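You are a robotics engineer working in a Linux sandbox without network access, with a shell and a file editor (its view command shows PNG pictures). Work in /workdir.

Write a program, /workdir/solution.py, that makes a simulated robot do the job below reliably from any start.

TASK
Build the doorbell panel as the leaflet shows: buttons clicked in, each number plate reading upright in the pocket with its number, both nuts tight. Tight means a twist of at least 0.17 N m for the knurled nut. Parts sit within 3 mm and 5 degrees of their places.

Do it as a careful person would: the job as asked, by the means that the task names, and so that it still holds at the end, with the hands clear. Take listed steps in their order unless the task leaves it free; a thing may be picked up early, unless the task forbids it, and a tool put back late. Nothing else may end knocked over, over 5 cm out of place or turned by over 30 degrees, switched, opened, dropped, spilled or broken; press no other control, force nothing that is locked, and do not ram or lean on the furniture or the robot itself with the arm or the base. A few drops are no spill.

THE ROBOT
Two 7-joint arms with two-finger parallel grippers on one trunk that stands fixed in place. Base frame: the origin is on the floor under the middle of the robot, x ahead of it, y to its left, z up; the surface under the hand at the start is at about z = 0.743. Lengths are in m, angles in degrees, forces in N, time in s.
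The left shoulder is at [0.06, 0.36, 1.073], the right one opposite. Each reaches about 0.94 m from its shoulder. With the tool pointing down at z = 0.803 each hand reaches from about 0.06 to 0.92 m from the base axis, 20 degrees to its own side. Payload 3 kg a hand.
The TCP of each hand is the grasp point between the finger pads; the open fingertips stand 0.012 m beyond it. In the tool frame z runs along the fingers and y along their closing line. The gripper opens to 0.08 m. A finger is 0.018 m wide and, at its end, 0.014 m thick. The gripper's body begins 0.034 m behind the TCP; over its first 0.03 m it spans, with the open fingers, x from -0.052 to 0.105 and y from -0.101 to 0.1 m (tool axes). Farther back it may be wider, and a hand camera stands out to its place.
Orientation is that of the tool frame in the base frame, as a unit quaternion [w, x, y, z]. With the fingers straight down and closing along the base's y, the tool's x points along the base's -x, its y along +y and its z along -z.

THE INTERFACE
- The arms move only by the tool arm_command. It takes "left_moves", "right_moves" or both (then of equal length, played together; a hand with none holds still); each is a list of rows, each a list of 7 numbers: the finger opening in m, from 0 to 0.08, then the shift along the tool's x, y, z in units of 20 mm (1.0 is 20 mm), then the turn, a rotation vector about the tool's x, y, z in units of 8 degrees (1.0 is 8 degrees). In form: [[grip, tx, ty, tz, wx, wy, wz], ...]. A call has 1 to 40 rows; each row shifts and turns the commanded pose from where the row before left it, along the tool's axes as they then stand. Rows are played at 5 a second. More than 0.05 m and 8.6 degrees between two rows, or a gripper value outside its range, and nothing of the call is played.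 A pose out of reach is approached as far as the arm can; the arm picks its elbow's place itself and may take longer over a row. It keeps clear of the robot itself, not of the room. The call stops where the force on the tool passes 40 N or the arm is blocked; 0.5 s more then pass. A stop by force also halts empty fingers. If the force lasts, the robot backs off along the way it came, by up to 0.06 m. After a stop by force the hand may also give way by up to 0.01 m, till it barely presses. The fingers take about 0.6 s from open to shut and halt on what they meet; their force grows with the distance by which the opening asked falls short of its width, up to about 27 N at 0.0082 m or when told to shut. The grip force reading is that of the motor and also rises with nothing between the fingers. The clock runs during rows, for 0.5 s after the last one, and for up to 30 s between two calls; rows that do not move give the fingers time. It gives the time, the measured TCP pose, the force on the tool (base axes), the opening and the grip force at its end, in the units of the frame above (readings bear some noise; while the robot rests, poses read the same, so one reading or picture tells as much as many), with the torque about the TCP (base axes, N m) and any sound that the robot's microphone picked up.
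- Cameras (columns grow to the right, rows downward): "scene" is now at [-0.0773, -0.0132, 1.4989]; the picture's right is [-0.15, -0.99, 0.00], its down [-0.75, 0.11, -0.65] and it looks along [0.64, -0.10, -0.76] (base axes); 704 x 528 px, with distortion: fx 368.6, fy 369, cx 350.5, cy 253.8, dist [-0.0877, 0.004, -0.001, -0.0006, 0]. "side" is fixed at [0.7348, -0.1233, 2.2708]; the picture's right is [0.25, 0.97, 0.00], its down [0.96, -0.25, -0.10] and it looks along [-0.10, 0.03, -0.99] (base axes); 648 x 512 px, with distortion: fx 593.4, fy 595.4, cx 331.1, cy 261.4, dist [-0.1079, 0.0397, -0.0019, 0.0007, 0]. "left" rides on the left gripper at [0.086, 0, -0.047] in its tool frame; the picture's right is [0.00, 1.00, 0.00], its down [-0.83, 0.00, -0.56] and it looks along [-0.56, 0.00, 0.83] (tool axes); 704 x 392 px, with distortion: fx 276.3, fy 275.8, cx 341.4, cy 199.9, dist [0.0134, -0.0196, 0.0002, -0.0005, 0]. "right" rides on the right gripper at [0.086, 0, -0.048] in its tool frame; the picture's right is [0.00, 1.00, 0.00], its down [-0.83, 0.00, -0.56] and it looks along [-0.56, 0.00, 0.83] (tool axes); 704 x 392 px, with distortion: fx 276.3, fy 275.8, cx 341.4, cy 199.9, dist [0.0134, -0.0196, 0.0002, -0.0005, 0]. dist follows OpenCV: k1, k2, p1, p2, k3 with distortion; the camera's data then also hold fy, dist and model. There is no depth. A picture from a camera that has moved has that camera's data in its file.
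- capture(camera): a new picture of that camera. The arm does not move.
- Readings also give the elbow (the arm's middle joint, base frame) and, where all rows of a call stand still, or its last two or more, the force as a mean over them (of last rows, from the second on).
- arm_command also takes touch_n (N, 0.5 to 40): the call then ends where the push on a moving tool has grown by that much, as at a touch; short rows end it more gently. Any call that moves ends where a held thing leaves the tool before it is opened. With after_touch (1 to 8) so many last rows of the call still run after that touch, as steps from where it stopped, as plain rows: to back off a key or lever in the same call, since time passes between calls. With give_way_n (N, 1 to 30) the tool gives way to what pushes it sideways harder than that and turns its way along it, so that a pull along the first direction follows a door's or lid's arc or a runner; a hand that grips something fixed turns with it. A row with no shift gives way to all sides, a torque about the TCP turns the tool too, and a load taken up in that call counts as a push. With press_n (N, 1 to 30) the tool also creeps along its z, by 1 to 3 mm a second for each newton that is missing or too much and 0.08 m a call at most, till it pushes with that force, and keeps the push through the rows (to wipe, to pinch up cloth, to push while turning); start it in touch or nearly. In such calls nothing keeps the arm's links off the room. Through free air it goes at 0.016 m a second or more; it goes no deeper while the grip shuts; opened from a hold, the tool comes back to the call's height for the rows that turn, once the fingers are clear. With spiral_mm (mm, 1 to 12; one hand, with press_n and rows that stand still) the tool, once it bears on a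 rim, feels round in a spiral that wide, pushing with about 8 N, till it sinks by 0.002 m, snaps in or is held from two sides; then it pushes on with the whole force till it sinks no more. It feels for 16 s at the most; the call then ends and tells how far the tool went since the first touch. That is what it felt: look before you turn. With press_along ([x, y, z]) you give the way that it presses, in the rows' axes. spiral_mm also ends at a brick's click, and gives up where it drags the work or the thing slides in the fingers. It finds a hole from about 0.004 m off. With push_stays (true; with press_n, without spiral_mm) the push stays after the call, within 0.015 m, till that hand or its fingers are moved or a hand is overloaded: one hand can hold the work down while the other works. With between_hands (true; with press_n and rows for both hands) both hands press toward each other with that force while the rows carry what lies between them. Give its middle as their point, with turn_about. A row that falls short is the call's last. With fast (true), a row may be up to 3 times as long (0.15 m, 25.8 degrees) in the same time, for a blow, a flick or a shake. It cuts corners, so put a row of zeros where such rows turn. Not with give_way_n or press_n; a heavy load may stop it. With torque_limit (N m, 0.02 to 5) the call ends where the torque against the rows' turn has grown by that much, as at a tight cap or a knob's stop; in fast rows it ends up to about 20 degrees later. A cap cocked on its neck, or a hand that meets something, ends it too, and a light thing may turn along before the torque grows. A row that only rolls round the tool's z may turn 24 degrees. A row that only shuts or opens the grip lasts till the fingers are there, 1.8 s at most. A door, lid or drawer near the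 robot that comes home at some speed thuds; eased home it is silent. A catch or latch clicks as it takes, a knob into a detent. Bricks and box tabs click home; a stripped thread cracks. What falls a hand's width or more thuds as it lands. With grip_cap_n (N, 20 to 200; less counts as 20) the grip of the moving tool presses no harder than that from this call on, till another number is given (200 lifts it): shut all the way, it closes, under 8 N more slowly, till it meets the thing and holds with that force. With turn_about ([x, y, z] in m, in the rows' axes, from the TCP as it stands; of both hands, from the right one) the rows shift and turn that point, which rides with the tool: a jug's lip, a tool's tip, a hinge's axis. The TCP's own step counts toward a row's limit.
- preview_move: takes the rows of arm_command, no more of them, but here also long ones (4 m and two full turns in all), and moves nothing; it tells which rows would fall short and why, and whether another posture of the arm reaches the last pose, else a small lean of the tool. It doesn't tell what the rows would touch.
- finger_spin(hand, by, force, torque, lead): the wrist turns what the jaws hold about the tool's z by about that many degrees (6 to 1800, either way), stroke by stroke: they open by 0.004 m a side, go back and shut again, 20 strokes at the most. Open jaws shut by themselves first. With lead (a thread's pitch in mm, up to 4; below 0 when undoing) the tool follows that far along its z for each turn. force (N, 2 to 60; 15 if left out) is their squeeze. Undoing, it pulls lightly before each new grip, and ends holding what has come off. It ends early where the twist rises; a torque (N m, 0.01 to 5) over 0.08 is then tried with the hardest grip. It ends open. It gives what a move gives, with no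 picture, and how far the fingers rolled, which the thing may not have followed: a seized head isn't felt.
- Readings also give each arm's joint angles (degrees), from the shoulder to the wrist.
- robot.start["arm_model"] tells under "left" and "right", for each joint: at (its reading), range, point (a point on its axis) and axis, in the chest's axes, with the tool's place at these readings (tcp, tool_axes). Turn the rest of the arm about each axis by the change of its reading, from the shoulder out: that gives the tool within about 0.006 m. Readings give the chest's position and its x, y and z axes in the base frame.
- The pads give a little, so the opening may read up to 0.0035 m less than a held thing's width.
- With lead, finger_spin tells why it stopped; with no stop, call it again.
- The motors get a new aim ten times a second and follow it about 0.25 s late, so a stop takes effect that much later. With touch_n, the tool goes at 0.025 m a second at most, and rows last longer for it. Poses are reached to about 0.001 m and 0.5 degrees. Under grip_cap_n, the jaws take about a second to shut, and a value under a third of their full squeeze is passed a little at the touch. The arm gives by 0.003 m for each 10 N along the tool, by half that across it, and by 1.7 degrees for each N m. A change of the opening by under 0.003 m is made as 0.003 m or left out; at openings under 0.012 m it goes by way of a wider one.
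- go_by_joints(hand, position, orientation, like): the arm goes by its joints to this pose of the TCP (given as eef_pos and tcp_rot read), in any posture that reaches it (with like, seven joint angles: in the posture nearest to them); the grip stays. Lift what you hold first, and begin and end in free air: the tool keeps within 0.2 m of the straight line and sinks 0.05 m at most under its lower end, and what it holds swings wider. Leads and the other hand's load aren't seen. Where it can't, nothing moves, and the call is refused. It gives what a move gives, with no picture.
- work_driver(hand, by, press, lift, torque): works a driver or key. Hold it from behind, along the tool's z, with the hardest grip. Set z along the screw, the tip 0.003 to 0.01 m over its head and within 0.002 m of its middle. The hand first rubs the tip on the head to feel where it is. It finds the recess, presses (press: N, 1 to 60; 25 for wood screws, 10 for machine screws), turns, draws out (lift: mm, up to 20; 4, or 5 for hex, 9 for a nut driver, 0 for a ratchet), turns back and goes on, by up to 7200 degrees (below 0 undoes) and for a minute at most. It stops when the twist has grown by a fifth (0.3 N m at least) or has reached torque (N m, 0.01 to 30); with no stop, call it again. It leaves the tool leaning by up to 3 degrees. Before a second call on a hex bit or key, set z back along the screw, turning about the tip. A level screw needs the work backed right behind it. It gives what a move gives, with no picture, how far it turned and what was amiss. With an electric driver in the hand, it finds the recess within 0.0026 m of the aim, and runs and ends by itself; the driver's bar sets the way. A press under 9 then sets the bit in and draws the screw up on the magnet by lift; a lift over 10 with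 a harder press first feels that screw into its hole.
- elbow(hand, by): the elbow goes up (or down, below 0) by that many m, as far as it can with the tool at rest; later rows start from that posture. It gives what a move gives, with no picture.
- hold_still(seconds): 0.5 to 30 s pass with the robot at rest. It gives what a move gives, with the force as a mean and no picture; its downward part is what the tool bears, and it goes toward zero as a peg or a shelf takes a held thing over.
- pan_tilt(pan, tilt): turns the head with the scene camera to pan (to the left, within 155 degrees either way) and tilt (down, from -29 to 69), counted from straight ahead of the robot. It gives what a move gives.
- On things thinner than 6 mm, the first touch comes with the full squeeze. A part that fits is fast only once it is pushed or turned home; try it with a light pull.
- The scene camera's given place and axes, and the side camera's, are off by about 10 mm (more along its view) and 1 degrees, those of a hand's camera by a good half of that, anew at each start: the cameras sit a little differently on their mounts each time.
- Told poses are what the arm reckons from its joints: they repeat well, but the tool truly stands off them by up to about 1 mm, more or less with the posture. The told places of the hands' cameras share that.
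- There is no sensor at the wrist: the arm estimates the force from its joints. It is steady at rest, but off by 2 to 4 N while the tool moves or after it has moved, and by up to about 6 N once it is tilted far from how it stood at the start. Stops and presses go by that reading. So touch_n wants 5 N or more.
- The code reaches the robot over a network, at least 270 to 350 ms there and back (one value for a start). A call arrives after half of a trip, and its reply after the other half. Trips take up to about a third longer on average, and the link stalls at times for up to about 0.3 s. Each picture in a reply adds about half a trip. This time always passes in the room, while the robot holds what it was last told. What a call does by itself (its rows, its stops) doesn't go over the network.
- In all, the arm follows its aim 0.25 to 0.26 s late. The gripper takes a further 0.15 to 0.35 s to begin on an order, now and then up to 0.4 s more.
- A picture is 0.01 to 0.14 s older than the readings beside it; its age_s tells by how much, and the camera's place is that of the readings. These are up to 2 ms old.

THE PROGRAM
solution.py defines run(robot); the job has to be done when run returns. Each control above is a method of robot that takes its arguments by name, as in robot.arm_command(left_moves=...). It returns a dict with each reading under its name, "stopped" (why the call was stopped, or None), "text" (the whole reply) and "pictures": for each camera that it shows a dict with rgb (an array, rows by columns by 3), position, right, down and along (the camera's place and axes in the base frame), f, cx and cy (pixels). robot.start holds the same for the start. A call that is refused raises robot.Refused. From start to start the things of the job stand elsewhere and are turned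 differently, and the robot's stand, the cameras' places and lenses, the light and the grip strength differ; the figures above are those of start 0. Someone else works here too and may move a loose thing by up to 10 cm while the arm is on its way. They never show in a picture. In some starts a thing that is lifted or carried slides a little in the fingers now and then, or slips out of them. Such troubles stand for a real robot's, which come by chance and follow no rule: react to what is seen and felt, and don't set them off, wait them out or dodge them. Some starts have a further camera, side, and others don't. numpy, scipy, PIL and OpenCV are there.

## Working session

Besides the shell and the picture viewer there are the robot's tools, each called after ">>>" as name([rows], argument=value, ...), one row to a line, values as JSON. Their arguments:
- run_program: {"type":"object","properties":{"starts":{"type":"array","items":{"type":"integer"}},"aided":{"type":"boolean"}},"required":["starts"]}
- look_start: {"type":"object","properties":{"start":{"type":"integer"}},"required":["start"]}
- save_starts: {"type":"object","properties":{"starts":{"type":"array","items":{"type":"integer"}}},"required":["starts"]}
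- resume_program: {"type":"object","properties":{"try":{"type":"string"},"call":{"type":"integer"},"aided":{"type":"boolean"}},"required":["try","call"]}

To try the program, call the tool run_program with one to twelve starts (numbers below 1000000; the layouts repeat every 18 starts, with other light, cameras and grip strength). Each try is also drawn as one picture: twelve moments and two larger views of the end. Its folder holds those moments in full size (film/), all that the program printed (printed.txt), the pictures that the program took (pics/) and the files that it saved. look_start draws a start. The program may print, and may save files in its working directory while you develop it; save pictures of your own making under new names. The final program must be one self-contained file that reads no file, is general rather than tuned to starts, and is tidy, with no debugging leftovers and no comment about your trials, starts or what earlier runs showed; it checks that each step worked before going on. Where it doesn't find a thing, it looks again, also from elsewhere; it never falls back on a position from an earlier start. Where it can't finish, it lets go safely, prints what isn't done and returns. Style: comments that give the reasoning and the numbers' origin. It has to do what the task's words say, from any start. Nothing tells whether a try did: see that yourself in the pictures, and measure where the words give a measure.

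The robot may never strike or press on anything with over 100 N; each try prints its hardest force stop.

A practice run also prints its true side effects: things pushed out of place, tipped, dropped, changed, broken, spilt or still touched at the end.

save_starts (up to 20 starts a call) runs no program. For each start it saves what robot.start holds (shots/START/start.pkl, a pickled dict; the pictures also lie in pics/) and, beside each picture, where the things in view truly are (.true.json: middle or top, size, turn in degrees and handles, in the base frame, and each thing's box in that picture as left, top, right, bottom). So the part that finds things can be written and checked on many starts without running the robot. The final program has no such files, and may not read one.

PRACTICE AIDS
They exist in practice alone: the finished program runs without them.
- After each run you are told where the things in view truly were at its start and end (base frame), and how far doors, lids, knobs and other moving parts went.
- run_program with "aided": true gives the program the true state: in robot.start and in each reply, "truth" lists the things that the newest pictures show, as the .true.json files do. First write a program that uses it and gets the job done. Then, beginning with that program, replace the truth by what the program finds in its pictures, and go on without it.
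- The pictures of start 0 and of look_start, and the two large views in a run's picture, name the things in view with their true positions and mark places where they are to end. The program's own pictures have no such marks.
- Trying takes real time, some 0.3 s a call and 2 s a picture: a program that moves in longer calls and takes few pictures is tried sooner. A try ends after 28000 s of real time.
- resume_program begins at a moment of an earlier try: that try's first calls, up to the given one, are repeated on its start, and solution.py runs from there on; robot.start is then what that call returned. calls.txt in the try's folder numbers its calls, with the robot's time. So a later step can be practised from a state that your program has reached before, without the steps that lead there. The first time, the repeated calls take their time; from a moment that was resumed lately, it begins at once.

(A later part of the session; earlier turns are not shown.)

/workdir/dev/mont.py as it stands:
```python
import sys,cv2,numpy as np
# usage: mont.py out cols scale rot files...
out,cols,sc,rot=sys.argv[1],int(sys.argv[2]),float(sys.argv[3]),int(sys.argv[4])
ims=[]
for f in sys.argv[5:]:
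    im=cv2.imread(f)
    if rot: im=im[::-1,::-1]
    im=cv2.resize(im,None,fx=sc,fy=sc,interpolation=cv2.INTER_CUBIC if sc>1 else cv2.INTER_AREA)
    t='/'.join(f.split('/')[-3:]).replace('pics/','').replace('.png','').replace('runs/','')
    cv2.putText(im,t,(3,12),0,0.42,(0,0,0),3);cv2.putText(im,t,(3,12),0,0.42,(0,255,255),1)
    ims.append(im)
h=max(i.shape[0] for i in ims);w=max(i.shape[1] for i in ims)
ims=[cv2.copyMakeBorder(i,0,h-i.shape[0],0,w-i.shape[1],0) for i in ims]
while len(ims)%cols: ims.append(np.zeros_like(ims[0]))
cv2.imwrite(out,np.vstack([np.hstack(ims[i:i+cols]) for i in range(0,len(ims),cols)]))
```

>>> run_program(starts=[0,36,54])

```text
start 0: the program ran to its end; ended at 159 s after 99 calls; force stops 4, the hardest at 235 N; side effects: none; picture: runs/008_start0/film.png
truly, at the start (base frame, m): round speaker middle [0.489, -0.295, 0.76], turned -134.0 degrees; number plate middle [0.395, -0.563, 0.751], turned -67.0 degrees; number plate middle [0.409, -0.373, 0.76], turned -95.0 degrees; number plate middle [0.451, -0.557, 0.751], turned -74.0 degrees; number plate middle [0.666, -0.566, 0.751], turned -9.0 degrees; number plate middle [0.696, -0.455, 0.76], turned -87.0 degrees; number plate middle [0.699, -0.355, 0.76], turned -75.0 degrees; number plate middle [0.64, -0.423, 0.76], turned 148.0 degrees; number plate middle [0.581, -0.542, 0.755], turned -152.0 degrees; face plate middle [0.518, 0.21, 0.764], turned 80.0 degrees; bell button middle [0.697, 0.304, 0.762], turned -75.0 degrees; bell button middle [0.65, 0.296, 0.762], turned 7.0 degrees; bell button middle [0.785, 0.362, 0.753], turned -61.0 degrees; bell button middle [0.702, 0.161, 0.762], turned 59.0 degrees; bell button middle [0.752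, 0.309, 0.762], turned -18.0 degrees; bell button middle [0.734, 0.237, 0.762], turned 136.0 degrees
truly, at the end (base frame, m): round speaker middle [0.489, -0.295, 0.76], turned -134.0 degrees; number plate middle [0.395, -0.563, 0.751], turned -67.0 degrees; number plate middle [0.409, -0.373, 0.76], turned -95.0 degrees; number plate middle [0.451, -0.557, 0.751], turned -74.0 degrees; number plate middle [0.666, -0.566, 0.751], turned -9.0 degrees; number plate middle [0.696, -0.455, 0.76], turned -87.0 degrees; number plate middle [0.699, -0.355, 0.76], turned -75.0 degrees; number plate middle [0.64, -0.423, 0.76], turned 148.0 degrees; number plate middle [0.581, -0.542, 0.755], turned -152.0 degrees; face plate middle [0.518, 0.21, 0.764], turned 80.0 degrees; bell button middle [0.697, 0.304, 0.762], turned -75.0 degrees; bell button middle [0.65, 0.296, 0.762], turned 7.0 degrees; bell button middle [0.785, 0.362, 0.753], turned -61.0 degrees; bell button middle [0.702, 0.161, 0.762], turned 59.0 degrees; bell button middle [0.752, 0.309, 0.762], turned -18.0 degrees; bell button middle [0.734, 0.237, 0.762], turned 136.0 degrees
0 stopped in row 11 (right hand): the force on the tool passed its limit at 40 N (the readings are from after the stop); the commanded pose is now the measured one [] rot err [0.04 0.01 0.46]
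right go [ 0.49 -0.2   0.85] -> [0.4898, -0.2006, 0.8502] F [-0.3, -0.9, -0.8] gap 0.0 None [] rot err [-0.12 -0.   -0.11]
right go [ 0.6706 -0.09    0.906 ] -> [0.6701, -0.0895, 0.9057] F [-2.9, -1.2, -0.2] gap 0.08 None [] rot err [-0.09  0.43 -0.14]
right go [ 0.45 -0.4   1.  ] -> [0.4498, -0.4006, 0.9997] F [-2.2, 0.7, -1.9] gap 0.08 None [] rot err [-0.23  0.11 -0.23]
left go [ 0.6706 -0.09    0.906 ] -> [0.6564, -0.0626, 0.9104] F [1.5, -2.6, -0.6] gap 0.08 None [] rot err [ 0.   -1.35  0.  ]
left go [ 0.6527 -0.09    0.859 ] -> [0.6397, -0.0632, 0.8638] F [0.8, -1.7, -0.7] gap 0.08 None [] rot err [-0.01 -1.4   0.11]
left go [ 0.5804 -0.09    0.992 ] -> [0.5638, -0.0627, 0.9944] F [0.6, -0.9, 0.5] gap 0.08 None [] rot err [ 0.  -1.6  0. ]
left go [ 0.6368 -0.0471  0.8907] -> [0.6229, -0.0205, 0.8946] F [0.8, -1.2, 0.3] gap 0.08 None [] rot err [ 1.17 -0.68  0.31]
left go [ 0.6368 -0.1329  0.8907] -> [0.6231, -0.106, 0.8949] F [0.2, 0.6, -0.1] gap 0.08 None [] rot err [-1.27 -0.63 -0.33]
left go [ 0.6624 -0.1305  0.8718] -> [0.6254, -0.1058, 0.8921] F [1.3, -0.5, -0.4] gap 0.08 None [] rot err [  0.51 -12.74  53.42]
left go [ 0.6624 -0.0495  0.8718] -> [0.6263, -0.1026, 0.8913] F [0.6, -2.3, 0.8] gap 0.08 None [] rot err [-42.3   10.36  38.71]
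left go [ 0.592 -0.09   0.9  ] -> [0.5434, -0.079, 0.8974] F [0.4, 0.2, 0.8] gap 0.08 None [] rot err [-12.85 -11.95  55.53]
left go [ 0.7016 -0.09    0.8599] -> [0.5965, -0.1252, 0.8742] F [-0.4, 1.8, 0.5] gap 0.08 None [] rot err [-50.93 -31.89  27.03]
left go [0.5766 0.21   0.876 ] -> [0.7391, 0.143, 0.9902] F [-0.2, 0.0, 0.3] gap 0.08 None [] rot err [-38.66 -31.73  42.82]
left go [0.5432 0.2536 0.8507] -> [0.7692, 0.1947, 0.9801] F [0.6, -1.1, 0.0] gap 0.08 None [] rot err [ -0.99 -30.59  58.37]
left go [0.5432 0.1664 0.8507] -> [0.7083, 0.1469, 0.938] F [-0.7, 1.4, 0.0] gap 0.08 None [] rot err [-52.93  -1.04  39.48]
left go [0.5044 0.21   0.8623] -> [0.7149, 0.2032, 0.9569] F [1.3, 0.0, -0.3] gap 0.08 None [] rot err [ -2.28 -31.58  57.85]
left go [0.5684 0.1551 0.8334] -> [0.7218, 0.1197, 0.9257] F [0.2, 2.3, -1.4] gap 0.08 None [] rot err [-25.23 -57.86  19.48]
left go [0.5684 0.2649 0.8334] -> [0.7977, 0.1801, 0.978] F [-0.5, -2.3, 0.1] gap 0.08 None [] rot err [-37.6    5.93  53.87]
real 247.6697804927826 158.1

start 36: the program ran to its end; ended at 167 s after 99 calls; force stops 4, the hardest at 219 N; side effects: none; picture: runs/008_start36/film.png
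truly, at the start (base frame, m): round speaker middle [0.489, -0.295, 0.762], turned -134.0 degrees; number plate middle [0.395, -0.563, 0.753], turned -67.0 degrees; number plate middle [0.409, -0.373, 0.762], turned -95.0 degrees; number plate middle [0.451, -0.557, 0.753], turned -74.0 degrees; number plate middle [0.666, -0.566, 0.753], turned -9.0 degrees; number plate middle [0.696, -0.455, 0.762], turned -87.0 degrees; number plate middle [0.699, -0.355, 0.762], turned -75.0 degrees; number plate middle [0.64, -0.423, 0.762], turned 148.0 degrees; number plate middle [0.581, -0.542, 0.756], turned -152.0 degrees; face plate middle [0.518, 0.21, 0.766], turned 80.0 degrees; bell button middle [0.697, 0.304, 0.763], turned -75.0 degrees; bell button middle [0.65, 0.296, 0.763], turned 7.0 degrees; bell button middle [0.785, 0.362, 0.754], turned -61.0 degrees; bell button middle [0.702, 0.161, 0.763], turned 59.0 degrees; bell button middle [0.752, 0.309, 0.763], turned -18.0 degrees; bell button middle [0.734, 0.237, 0.763], turned 136.0 degrees
truly, at the end (base frame, m): round speaker middle [0.489, -0.295, 0.762], turned -134.0 degrees; number plate middle [0.395, -0.563, 0.753], turned -67.0 degrees; number plate middle [0.409, -0.373, 0.762], turned -95.0 degrees; number plate middle [0.451, -0.557, 0.753], turned -74.0 degrees; number plate middle [0.666, -0.566, 0.753], turned -9.0 degrees; number plate middle [0.696, -0.455, 0.762], turned -87.0 degrees; number plate middle [0.699, -0.355, 0.762], turned -75.0 degrees; number plate middle [0.64, -0.423, 0.762], turned 148.0 degrees; number plate middle [0.581, -0.542, 0.756], turned -152.0 degrees; face plate middle [0.518, 0.21, 0.766], turned 80.0 degrees; bell button middle [0.697, 0.304, 0.763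], turned -75.0 degrees; bell button middle [0.65, 0.296, 0.763], turned 7.0 degrees; bell button middle [0.785, 0.362, 0.754], turned -61.0 degrees; bell button middle [0.702, 0.161, 0.763], turned 59.0 degrees; bell button middle [0.752, 0.309, 0.763], turned -18.0 degrees; bell button middle [0.734, 0.237, 0.763], turned 136.0 degrees
n row 10 (right hand): the force on the tool passed its limit at 40 N (the readings are from after the stop); the commanded pose is now the measured one [] rot err [-0.11 -0.    0.01]
right go [ 0.49 -0.2   0.85] -> [0.4893, -0.2, 0.8492] F [0.7, 0.0, 0.2] gap 0.0 None [] rot err [ 0.   -0.11 -0.  ]
right go [ 0.6706 -0.09    0.906 ] -> [0.6704, -0.0905, 0.9047] F [-0.7, 0.6, -0.6] gap 0.0798 None [] rot err [0.09 0.07 0.14]
right go [ 0.45 -0.4   1.  ] -> [0.4496, -0.4003, 0.999] F [0.0, 0.3, -0.4] gap 0.0798 None [] rot err [-0.11  0.11  0.  ]
left go [ 0.6706 -0.09    0.906 ] -> [0.6564, -0.063, 0.9111] F [-0.7, -1.2, -2.0] gap 0.08 None [] rot err [-0.09 -1.57 -0.14]
left go [ 0.6527 -0.09    0.859 ] -> [0.6402, -0.0628, 0.864] F [-0.7, 0.6, 1.1] gap 0.08 None [] rot err [-0.23 -1.62 -0.02]
left go [ 0.5804 -0.09    0.992 ] -> [0.5635, -0.0632, 0.9953] F [-0.9, 0.4, 0.4] gap 0.08 None [] rot err [ 0.11 -1.72  0.  ]
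left go [ 0.6368 -0.0471  0.8907] -> [0.6231, -0.0197, 0.895] F [-3.0, -0.3, 1.0] gap 0.08 None [] rot err [ 1.45 -0.77  0.52]
left go [ 0.6368 -0.1329  0.8907] -> [0.6228, -0.1057, 0.8948] F [-0.4, -0.9, -1.7] gap 0.08 None [] rot err [-1.48 -0.76 -0.37]
left go [ 0.6624 -0.1305  0.8718] -> [0.6261, -0.1048, 0.8916] F [0.0, -1.9, 0.7] gap 0.08 None [] rot err [  0.46 -12.64  53.59]
left go [ 0.6624 -0.0495  0.8718] -> [0.626, -0.1036, 0.8914] F [-1.1, -0.7, -1.1] gap 0.08 None [] rot err [-43.01  10.16  38.65]
left go [ 0.592 -0.09   0.9  ] -> [0.5431, -0.0788, 0.8976] F [0.0, 2.3, -1.0] gap 0.08 None [] rot err [-13.19 -12.48  55.88]
left go [ 0.7016 -0.09    0.8599] -> [0.5968, -0.1257, 0.8741] F [-0.5, 0.7, -1.0] gap 0.08 None [] rot err [-51.34 -32.09  26.65]
left go [0.5766 0.21   0.876 ] -> [0.7387, 0.1421, 0.9938] F [-0.9, 0.2, -1.1] gap 0.08 None [] rot err [-39.48 -31.93  42.95]
left go [0.5432 0.2536 0.8507] -> [0.7685, 0.1938, 0.9838] F [-1.6, 1.0, -0.8] gap 0.08 None [] rot err [ -1.16 -31.26  58.34]
left go [0.5432 0.1664 0.8507] -> [0.7074, 0.1462, 0.9408] F [-0.3, 2.2, -2.7] gap 0.08 None [] rot err [-53.45  -1.02  39.63]
left go [0.5044 0.21   0.8623] -> [0.7144, 0.2025, 0.9595] F [-2.4, 2.8, -1.1] gap 0.08 None [] rot err [ -2.76 -31.88  57.97]
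left go [0.5684 0.1551 0.8334] -> [0.7213, 0.1191, 0.9289] F [-1.0, 1.1, 1.0] gap 0.08 None [] rot err [-25.76 -57.85  19.39]
left go [0.5684 0.2649 0.8334] -> [0.7975, 0.1793, 0.9822] F [-0.1, -0.3, -0.9] gap 0.08 None [] rot err [-38.09   5.82  53.8 ]
real 248.92639923095703 166.5

start 54: the program ran to its end; ended at 188 s after 101 calls; force stops 4, the hardest at 137 N; side effects: none; picture: runs/008_start54/film.png
truly, at the start (base frame, m): round speaker middle [0.489, -0.295, 0.761], turned -134.0 degrees; number plate middle [0.395, -0.564, 0.752], turned -67.0 degrees; number plate middle [0.409, -0.373, 0.761], turned -95.0 degrees; number plate middle [0.451, -0.557, 0.752], turned -74.0 degrees; number plate middle [0.666, -0.567, 0.752], turned -9.0 degrees; number plate middle [0.696, -0.455, 0.761], turned -87.0 degrees; number plate middle [0.699, -0.355, 0.761], turned -75.0 degrees; number plate middle [0.64, -0.423, 0.761], turned 148.0 degrees; number plate middle [0.581, -0.542, 0.756], turned -152.0 degrees; face plate middle [0.518, 0.21, 0.765], turned 80.0 degrees; bell button middle [0.697, 0.304, 0.763], turned -75.0 degrees; bell button middle [0.65, 0.296, 0.763], turned 7.0 degrees; bell button middle [0.785, 0.362, 0.754], turned -61.0 degrees; bell button middle [0.702, 0.161, 0.763], turned 59.0 degrees; bell button middle [0.752, 0.309, 0.763], turned -18.0 degrees; bell button middle [0.734, 0.237, 0.763], turned 136.0 degrees
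truly, at the end (base frame, m): round speaker middle [0.489, -0.295, 0.761], turned -134.0 degrees; number plate middle [0.395, -0.564, 0.752], turned -67.0 degrees; number plate middle [0.409, -0.373, 0.761], turned -95.0 degrees; number plate middle [0.451, -0.557, 0.752], turned -74.0 degrees; number plate middle [0.666, -0.567, 0.752], turned -9.0 degrees; number plate middle [0.696, -0.455, 0.761], turned -87.0 degrees; number plate middle [0.699, -0.355, 0.761], turned -75.0 degrees; number plate middle [0.64, -0.423, 0.761], turned 148.0 degrees; number plate middle [0.581, -0.542, 0.756], turned -152.0 degrees; face plate middle [0.518, 0.21, 0.765], turned 80.0 degrees; bell button middle [0.697, 0.304, 0.763], turned -75.0 degrees; bell button middle [0.65, 0.296, 0.763], turned 7.0 degrees; bell button middle [0.785, 0.362, 0.754], turned -61.0 degrees; bell button middle [0.702, 0.161, 0.763], turned 59.0 degrees; bell button middle [0.752, 0.309, 0.763], turned -18.0 degrees; bell button middle [0.734, 0.237, 0.763], turned 136.0 degrees
0 (right hand): the force on the tool passed its limit at 40 N (the readings are from after the stop); the commanded pose is now the measured one [] rot err [ 0.22  0.13 -0.02]
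right go [ 0.49 -0.2   0.85] -> [0.4908, -0.1993, 0.8502] F [0.1, 0.7, 0.9] gap 0.0 None [] rot err [ 0.   -0.12  0.  ]
right go [ 0.6706 -0.09    0.906 ] -> [0.6702, -0.0903, 0.9051] F [3.3, 0.5, -0.3] gap 0.08 None [] rot err [-0.09 -0.04 -0.14]
right go [ 0.45 -0.4   1.  ] -> [0.4501, -0.4004, 0.999] F [0.8, 0.4, -0.4] gap 0.08 None [] rot err [-0.11  0.   -0.34]
left go [ 0.6706 -0.09    0.906 ] -> [0.6557, -0.0633, 0.9107] F [-2.1, -0.8, -0.5] gap 0.08 None [] rot err [-0.09 -1.46 -0.14]
left go [ 0.6527 -0.09    0.859 ] -> [0.6395, -0.0627, 0.8633] F [-2.3, -0.2, -0.2] gap 0.08 None [] rot err [ 0.   -1.51  0.  ]
left go [ 0.5804 -0.09    0.992 ] -> [0.5634, -0.0628, 0.9948] F [-1.7, -0.4, -0.7] gap 0.08 None [] rot err [ 0.23 -1.38 -0.11]
left go [ 0.6368 -0.0471  0.8907] -> [0.6221, -0.0202, 0.8941] F [-1.0, -0.8, -1.6] gap 0.08 None [] rot err [ 0.99 -0.65  0.44]
left go [ 0.6368 -0.1329  0.8907] -> [0.6216, -0.1059, 0.8941] F [-1.8, -0.7, 0.4] gap 0.08 None [] rot err [-1.11 -0.58 -0.3 ]
left go [ 0.6624 -0.1305  0.8718] -> [0.6247, -0.1052, 0.8909] F [-2.6, -1.0, 0.4] gap 0.08 None [] rot err [  0.45 -12.59  53.17]
left go [ 0.6624 -0.0495  0.8718] -> [0.626, -0.1025, 0.8903] F [-2.3, -0.4, 0.9] gap 0.08 None [] rot err [-42.16  10.58  38.67]
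left go [ 0.592 -0.09   0.9  ] -> [0.5433, -0.0784, 0.8976] F [-0.7, 0.0, 0.6] gap 0.08 None [] rot err [-12.51 -11.91  55.2 ]
left go [ 0.7016 -0.09    0.8599] -> [0.5965, -0.1251, 0.8739] F [-1.7, -1.1, 2.0] gap 0.08 None [] rot err [-50.84 -31.53  27.17]
left go [0.5766 0.21   0.876 ] -> [0.7375, 0.1446, 0.9888] F [-0.4, -1.1, 1.5] gap 0.08 None [] rot err [-38.61 -31.5   42.67]
left go [0.5432 0.2536 0.8507] -> [0.7672, 0.1961, 0.9774] F [-0.4, -1.1, -0.5] gap 0.08 None [] rot err [ -0.85 -30.28  58.04]
left go [0.5432 0.1664 0.8507] -> [0.7067, 0.148, 0.9358] F [-0.8, -0.8, 0.0] gap 0.08 None [] rot err [-52.47  -1.33  39.5 ]
left go [0.5044 0.21   0.8623] -> [0.7128, 0.2044, 0.9552] F [0.7, -0.5, -0.6] gap 0.08 None [] rot err [ -1.86 -31.65  57.27]
left go [0.5684 0.1551 0.8334] -> [0.7203, 0.1209, 0.9247] F [-2.0, -1.3, 2.2] gap 0.08 None [] rot err [-25.13 -57.21  19.43]
left go [0.5684 0.2649 0.8334] -> [0.7965, 0.1813, 0.9764] F [-1.3, -0.9, 0.1] gap 0.08 None [] rot err [-37.36   5.8   53.6 ]
real 275.2224395275116 187.1
```

```bash
cd /workdir; ls runs; grep real runs/*/printed.txt; sed -n 12,62p $(ls -d runs/*_start0|tail -1)/printed.txt | cut -c1-330
```

```text
002_start1
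003_start0
008_start0
008_start36
008_start54
runs/008_start0/printed.txt:real 52.37647819519043 39.5
runs/008_start0/printed.txt:real 247.6697804927826 158.1
runs/008_start36/printed.txt:real 58.69951868057251 41.0
runs/008_start36/printed.txt:real 248.92639923095703 166.5
runs/008_start54/printed.txt:real 56.096027851104736 40.4
runs/008_start54/printed.txt:real 275.2224395275116 187.1
right go [ 0.612 -0.113  0.874] -> [0.5936, -0.1131, 0.8652] F [-2.2, -1.9, -1.6] gap 0.08 None [] rot err [-9.41 -0.16  0.32]
real 52.37647819519043 39.5
right go [ 0.47 -0.09  0.82] -> [0.4619, -0.0895, 0.7891] F [-2.0, -0.4, -2.5] gap 0.08 None [] rot err [ 0.11 -9.52  0.11]
right go [ 0.47 -0.09  0.82] -> [0.4621, -0.0896, 0.7891] F [-1.5, -0.5, -2.1] gap 0.08 None [] rot err [ 0.   -9.52  0.34]
right go [ 0.47 -0.09  0.82] -> [0.4621, -0.0896, 0.7891] F [-1.4, -0.5, -2.1] gap 0.0461 None [] rot err [ 0.   -9.52  0.34]
right go [ 0.47 -0.09  0.82] -> [0.4621, -0.0896, 0.7891] F [-1.5, -0.5, -2.1] gap 0.02 None [] rot err [ 0.   -9.52  0.34]
right go [ 0.47 -0.09  0.82] -> [0.4621, -0.0896, 0.7891] F [-1.5, -0.5, -2.1] gap 0.0 None [] rot err [ 0.   -9.52  0.34]
right go [ 0.47 -0.09  0.84] -> [0.4586, -0.09, 0.8084] F [-2.3, -0.6, -1.6] gap 0.0 None [] rot err [ 0.   -9.52  0.34]
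right go [ 0.47 -0.09  0.84] -> [0.4585, -0.0899, 0.8083] F [-2.3, -0.6, -1.5] gap 0.0 None [] rot err [ 0.   -9.52  0.34]
right go [ 0.47 -0.09  0.78] -> [0.4656, -0.0906, 0.7664] F [-2.6, -1.6, -0.4] gap 0.0099 stopped in row 3 (right hand): the force on the tool passed its limit at 235 N (the readings are from after the stop); the commanded pose is now the measured one [] rot err [ 0.11 -9.18  0.46]
right go [ 0.47 -0.09  0.75] -> [0.4655, -0.0907, 0.7663] F [-2.1, -0.8, -1.2] gap 0.0 stopped in row 3 (right hand): the force on the tool changed by as much as was asked; the commanded pose now lies on the row's line, as far along as the tool got [] rot err [-0.01 -0.11 -0.11]
 [("right joints allow a turn about the tool's z of", [130.0, -300.0]), ('stops so far', '1, the hardest at 235 N'), ('stopped in row 3 (right hand)', "the force on the tool changed by as much as was asked; the commanded pose now lies on the row's line, as far along as the tool got")]
[0.4655, -0.0906, 0.7663] [-2.1, -0.7, -1.0]
[0.4655, -0.0906, 0.7663] [-2.2, -0.8, -1.2]
[0.4655, -0.0906, 0.7663] [-2.5, -0.9, 0.1]
[0.4655, -0.0907, 0.7673] [-0.2, -0.7, -0.2]
[0.4654, -0.0907, 0.7673] [-0.2, -0.8, -0.2]
right go [ 0.4654 -0.0907  0.84  ] -> [0.4653, -0.0908, 0.8405] F [0.3, -2.9, 0.7] gap 0.0 None [] rot err [0. 0. 0.]
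right go [0.59 0.   0.84] -> [0.5901, 0.0001, 0.8402] F [-2.7, -2.3, -2.4] gap 0.0 None [] rot err [0.12 0.23 0.1 ]
right go [0.59 0.   0.82] -> [0.5901, -0.0002, 0.8198] F [-2.8, -0.5, -0.2] gap 0.0 None [] rot err [0.01 0.   0.11]
right go [0.59 0.   0.79] -> [0.5902, 0.0001, 0.8164] F [-1.9, 0.6, -0.8] gap 0.0 stopped in row 10 (right hand): the force on the tool changed by as much as was asked; the commanded pose now lies on the row's line, as far along as the tool got [] rot err [0.01 0.   0.11]
 [("right joints allow a turn about the tool's z of", [120.0, -280.0]), ('stops so far', '1, the hardest at 235 N'), ('stopped in row 10 (right hand)', "the force on the tool changed by as much as was asked; the commanded pose now lies on the row's line, as far along as the tool got")]
[0.5902, 0.0003, 0.8164] [-2.0, 0.5, -0.7]
[0.5902, 0.0003, 0.8164] [-2.0, 0.6, -0.9]
[0.5902, 0.0003, 0.8164] [-1.9, 0.5, -0.8]
[0.5903, 0.0002, 0.8175] [-2.3, -1.2, -0.7]
[0.5903, 0.0002, 0.8176] [-2.3, -1.2, -0.7]
right go [5.903e-01 2.000e-04 8.400e-01] -> [0.5895, -0.0002, 0.8396] F [-2.8, -1.3, -0.1] gap 0.0 None [] rot err [-0.01 -0.   -0.11]
right go [ 0.5  -0.65  0.84] -> [0.5108, -0.578, 0.8414] F [-1.1, 0.5, -0.9] gap 0.0 stopped in row 17 (right hand): the force on the tool passed its limit at 117 N (the readings are from after the stop); the commanded pose is now the measured one [] rot err [ 0.31 -0.   -0.37]
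right go [ 0.5  -0.65  0.77] -> [0.5113, -0.5824, 0.8314] F [-1.2, 1.8, 0.3] gap 0.0 stopped in row 2 (right hand): the force on the tool passed its limit at 40 N (the readings are from after the stop); the commanded pose is now the measured one [] rot err [ 0.85  0.22 -0.87]
right go [ 0.5  -0.65  0.74] -> [0.5112, -0.5839, 0.8284] F [-1.8, 1.9, -2.6] gap 0.0 stopped in row 6 (right hand): the force on the tool changed by as much as was asked; the commanded pose now lies on the row's line, as far along as the tool got [] rot err [ 0.11  0.   -0.01]
 [("right joints allow a turn about the tool's z of", [190.0, -230.0]), ('stops so far', '3, the hardest at 235 N'), ('stopped in row 6 (right hand)', "the force on the tool changed by as much as was asked; the commanded pose now lies on the row's line, as far along as the tool got")]
[0.5113, -0.5839, 0.8285] [-1.8, 2.0, -2.6]
[0.5113, -0.5839, 0.8285] [-1.8, 1.9, -2.8]
[0.5113, -0.5836, 0.8287] [-1.3, 2.7, -4.8]
[0.5113, -0.5836, 0.8287] [-1.1, 2.6, -4.9]
[0.5111, -0.5835, 0.8287] [-0.7, 3.8, -6.4]
right go [ 0.5111 -0.5835  0.84  ] -> [0.5112, -0.5806, 0.837] F [0.0, 9.1, -11.5] gap 0.0 None [] rot err [-0.12  0.11 -0.11]
right go [ 0.5  -0.2   0.84] -> [0.5005, -0.2012, 0.8451] F [-3.0, -1.6, 0.2] gap 0.0 None [] rot err [-0.1  -0.11  0.24]
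right go [ 0.5   -0.2    0.778] -> [0.501, -0.201, 0.7833] F [-1.4, -1.6, -1.6] gap 0.0 None [] rot err [-0.32 -0.11  0.26]
right go [ 0.54  -0.2    0.778] -> [0.5143, -0.2007, 0.7843] F [-2.8, -1.3, 1.0] gap 0.0 stopped in row 11 (right hand): the force on the tool passed its limit at 40 N (the readings are from after the stop); the commanded pose is now the measured one [] rot err [0.04 0.01 0.46]
right go [ 0.49 -0.2   0.85] -> [0.4898, -0.2006, 0.8502] F [-0.3, -0.9, -0.8] gap 0.0 None [] rot err [-0.12 -0.   -0.11]
right go [ 0.6706 -0.09    0.906 ] -> [0.6701, -0.0895, 0.9057] F [-2.9, -1.2, -0.2] gap 0.08 None [] rot err [-0.09  0.43 -0.14]
right go [ 0.45 -0.4   1.  ] -> [0.4498, -0.4006, 0.9997] F [-2.2, 0.7, -1.9] gap 0.08 None [] rot err [-0.23  0.11 -0.23]
left go [ 0.6706 -0.09    0.906 ] -> [0.6564, -0.0626, 0.9104] F [1.5, -2.6, -0.6] gap 0.08 None [] rot err [ 0.   -1.35  0.  ]
left go [ 0.6527 -0.09    0.859 ] -> [0.6397, -0.0632, 0.8638] F [0.8, -1.7, -0.7] gap 0.08 None [] rot err [-0.01 -1.4   0.11]
left go [ 0.5804 -0.09    0.992 ] -> [0.5638, -0.0627, 0.9944] F [0.6, -0.9, 0.5] gap 0.08 None [] rot err [ 0.  -1.6  0. ]
left go [ 0.6368 -0.0471  0.8907] -> [0.6229, -0.0205, 0.8946] F [0.8, -1.2, 0.3] gap 0.08 None [] rot err [ 1.17 -0.68  0.31]
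left go [ 0.6368 -0.1329  0.8907] -> [0.6231, -0.106, 0.8949] F [0.2, 0.6, -0.1] gap 0.08 None [] rot err [-1.27 -0.63 -0.33]
left go [ 0.6624 -0.1305  0.8718] -> [0.6254, -0.1058, 0.8921] F [1.3, -0.5, -0.4] gap 0.08 None [] rot err [  0.51 -12.74  53.42]
left go [ 0.6624 -0.0495  0.8718] -> [0.6263, -0.1026, 0.8913] F [0.6, -2.3, 0.8] gap 0.08 None [] rot err [-42.3   10.36  38.71]
```

```bash
cd /workdir && cat > dev/vis0.py <<'EOF'
import numpy as np, cv2, json, glob
from scipy.spatial.transform import Rotation as Rot
class Cam:
    def __init__(s,path):
        s.path=path
        d=json.load(open(path.replace('.png','.json'))); s.d=d
        s.rgb=cv2.imread(path)[:,:,::-1].copy()
        s.p0=np.array(d['position']); s.R0=Rot.from_matrix(np.array([d['right'],d['down'],d['along']]).T).as_matrix()
        s.f=np.array([d['f'],d.get('fy',d['f'])]); s.c=np.array([d['cx'],d['cy']]); s.k=np.array(d.get('dist',[0]*5))
        s.fix(np.zeros(6))
    def fix(s,x):
        s.p=s.p0+s.R0@x[:3]; s.R=s.R0@Rot.from_rotvec(x[3:6]).as_matrix(); return s
    def proj(s,X):
        q=(np.asarray(X)-s.p)@s.R
        z=np.maximum(q[...,2],1e-4); x=q[...,0]/z;y=q[...,1]/z; r2=x*x+y*y
        k1,k2,p1,p2,k3=s.k; g=1+r2*(k1+r2*(k2+r2*k3))
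        u=np.stack([x*g+2*p1*x*y+p2*(r2+2*x*x), y*g+p1*(r2+2*y*y)+2*p2*x*y],-1)*s.f+s.c
        u[r2>2.5]=-1000
        return u
    def ortho(s,origin,yaw,xr,yr,res):
        xs=np.arange(xr[0],xr[1]+1e-9,res); ys=np.arange(yr[1],yr[0]-1e-9,-res)
        X,Y=np.meshgrid(xs,ys); c,sn=np.cos(yaw),np.sin(yaw)
        P=np.stack([origin[0]+c*X-sn*Y,origin[1]+sn*X+c*Y,origin[2]+0*X],-1)
        u=s.proj(P).astype(np.float32)
        return cv2.remap(s.rgb,u[...,0],u[...,1],cv2.INTER_CUBIC)
def save(n,im): cv2.imwrite(f'/workdir/tmp/{n}.png',im[:,:,::-1] if im.ndim==3 else im)
EOF
cd dev; python3 - <<'EOF'
from vis0 import *
fs=sorted(glob.glob('/workdir/runs/008_start0/pics/*right.png')); print(fs)
c=Cam(fs[1]); im=c.ortho([0.612,-0.09,0.783],np.radians(-94),(-0.2,0.2),(-0.13,0.13),0.00025)
for i in range(0,im.shape[1],80): cv2.line(im,(i,0),(i,8),(255,255,0)); cv2.putText(im,str(int(i/4-200)),(i,22),0,0.4,(255,255,0))
for i in range(40,im.shape[0],80): cv2.line(im,(0,i),(8,i),(255,255,0)); cv2.putText(im,str(int(130-i/4)),(10,i),0,0.4,(255,255,0))
save('a',im)
EOF
```

```text
['/workdir/runs/008_start0/pics/000_right.png', '/workdir/runs/008_start0/pics/004_right.png', '/workdir/runs/008_start0/pics/006_right.png', '/workdir/runs/008_start0/pics/008_right.png', '/workdir/runs/008_start0/pics/011_right.png', '/workdir/runs/008_start0/pics/013_right.png', '/workdir/runs/008_start0/pics/016_right.png', '/workdir/runs/008_start0/pics/018_right.png', '/workdir/runs/008_start0/pics/021_right.png', '/workdir/runs/008_start0/pics/023_right.png', '/workdir/runs/008_start0/pics/026_right.png', '/workdir/runs/008_start0/pics/029_right.png', '/workdir/runs/008_start0/pics/033_right.png', '/workdir/runs/008_start0/pics/035_right.png', '/workdir/runs/008_start0/pics/038_right.png', '/workdir/runs/008_start0/pics/040_right.png',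 '/workdir/runs/008_start0/pics/080_right.png', '/workdir/runs/008_start0/pics/082_right.png', '/workdir/runs/008_start0/pics/086_right.png']
```

View /workdir/tmp/a.png

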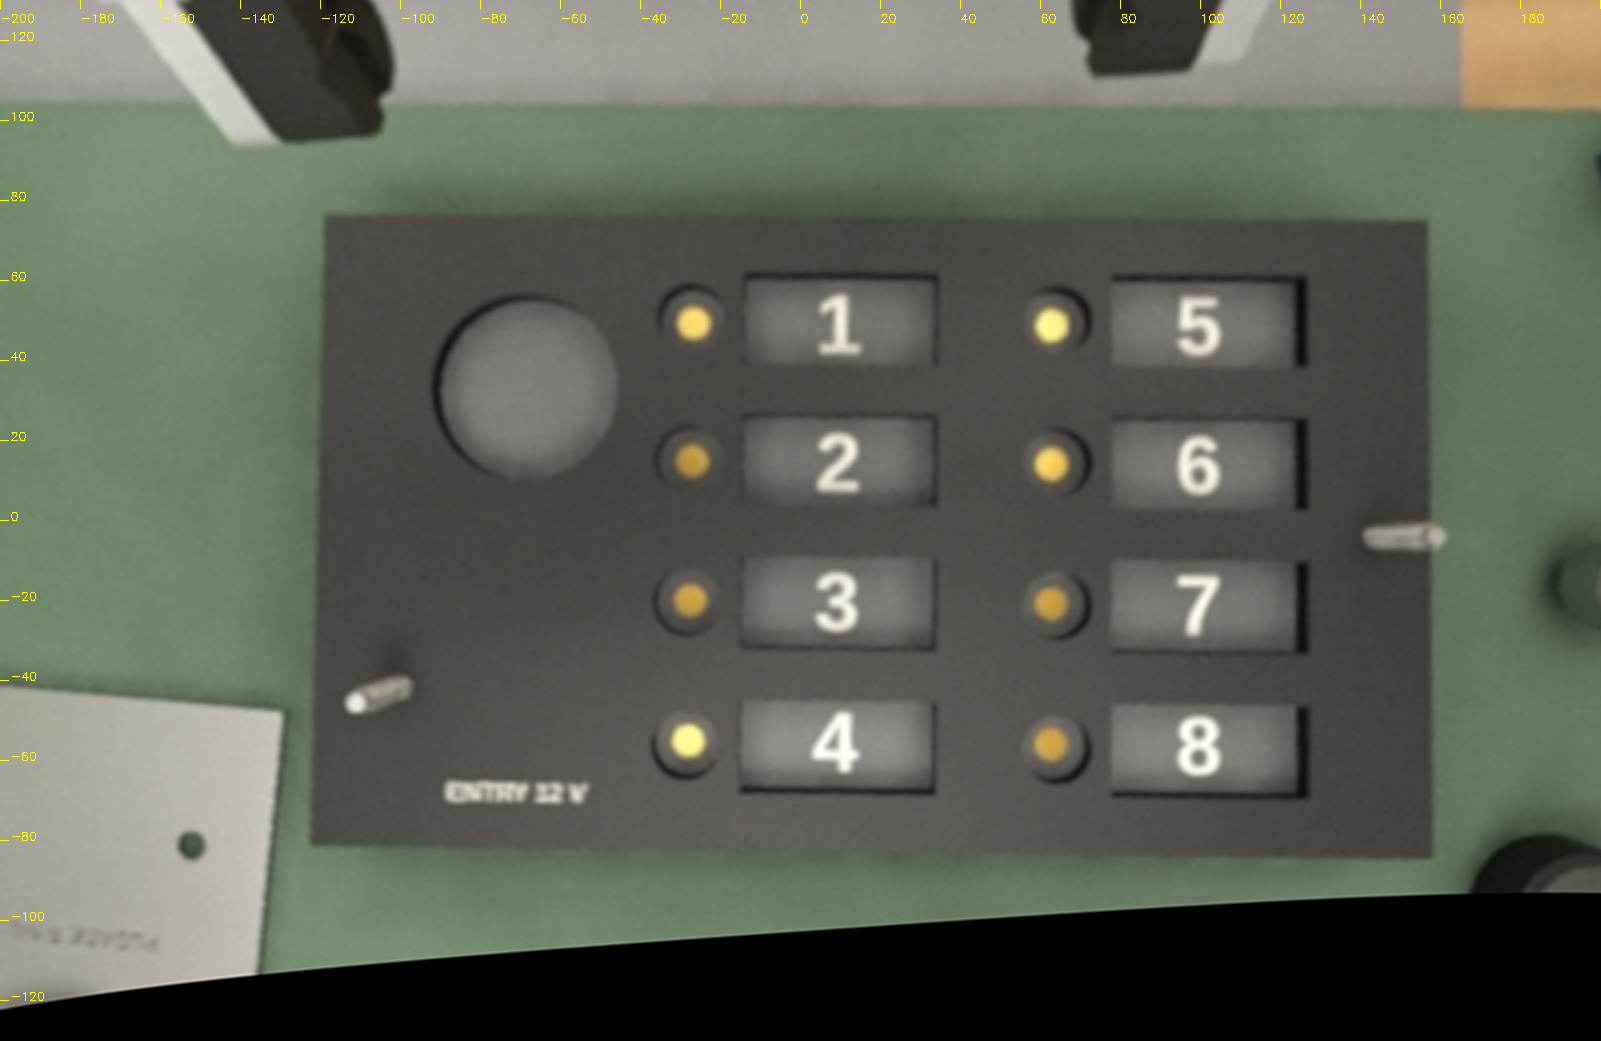

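```bash
cd /workdir && P=runs/008_start0/pics; python3 dev/mont.py tmp/a.png 2 1.3 1 $P/033_right.png $P/035_right.png $P/038_right.png $P/040_right.png $P/080_right.png $P/082_right.png
```

```text
(no output)
```

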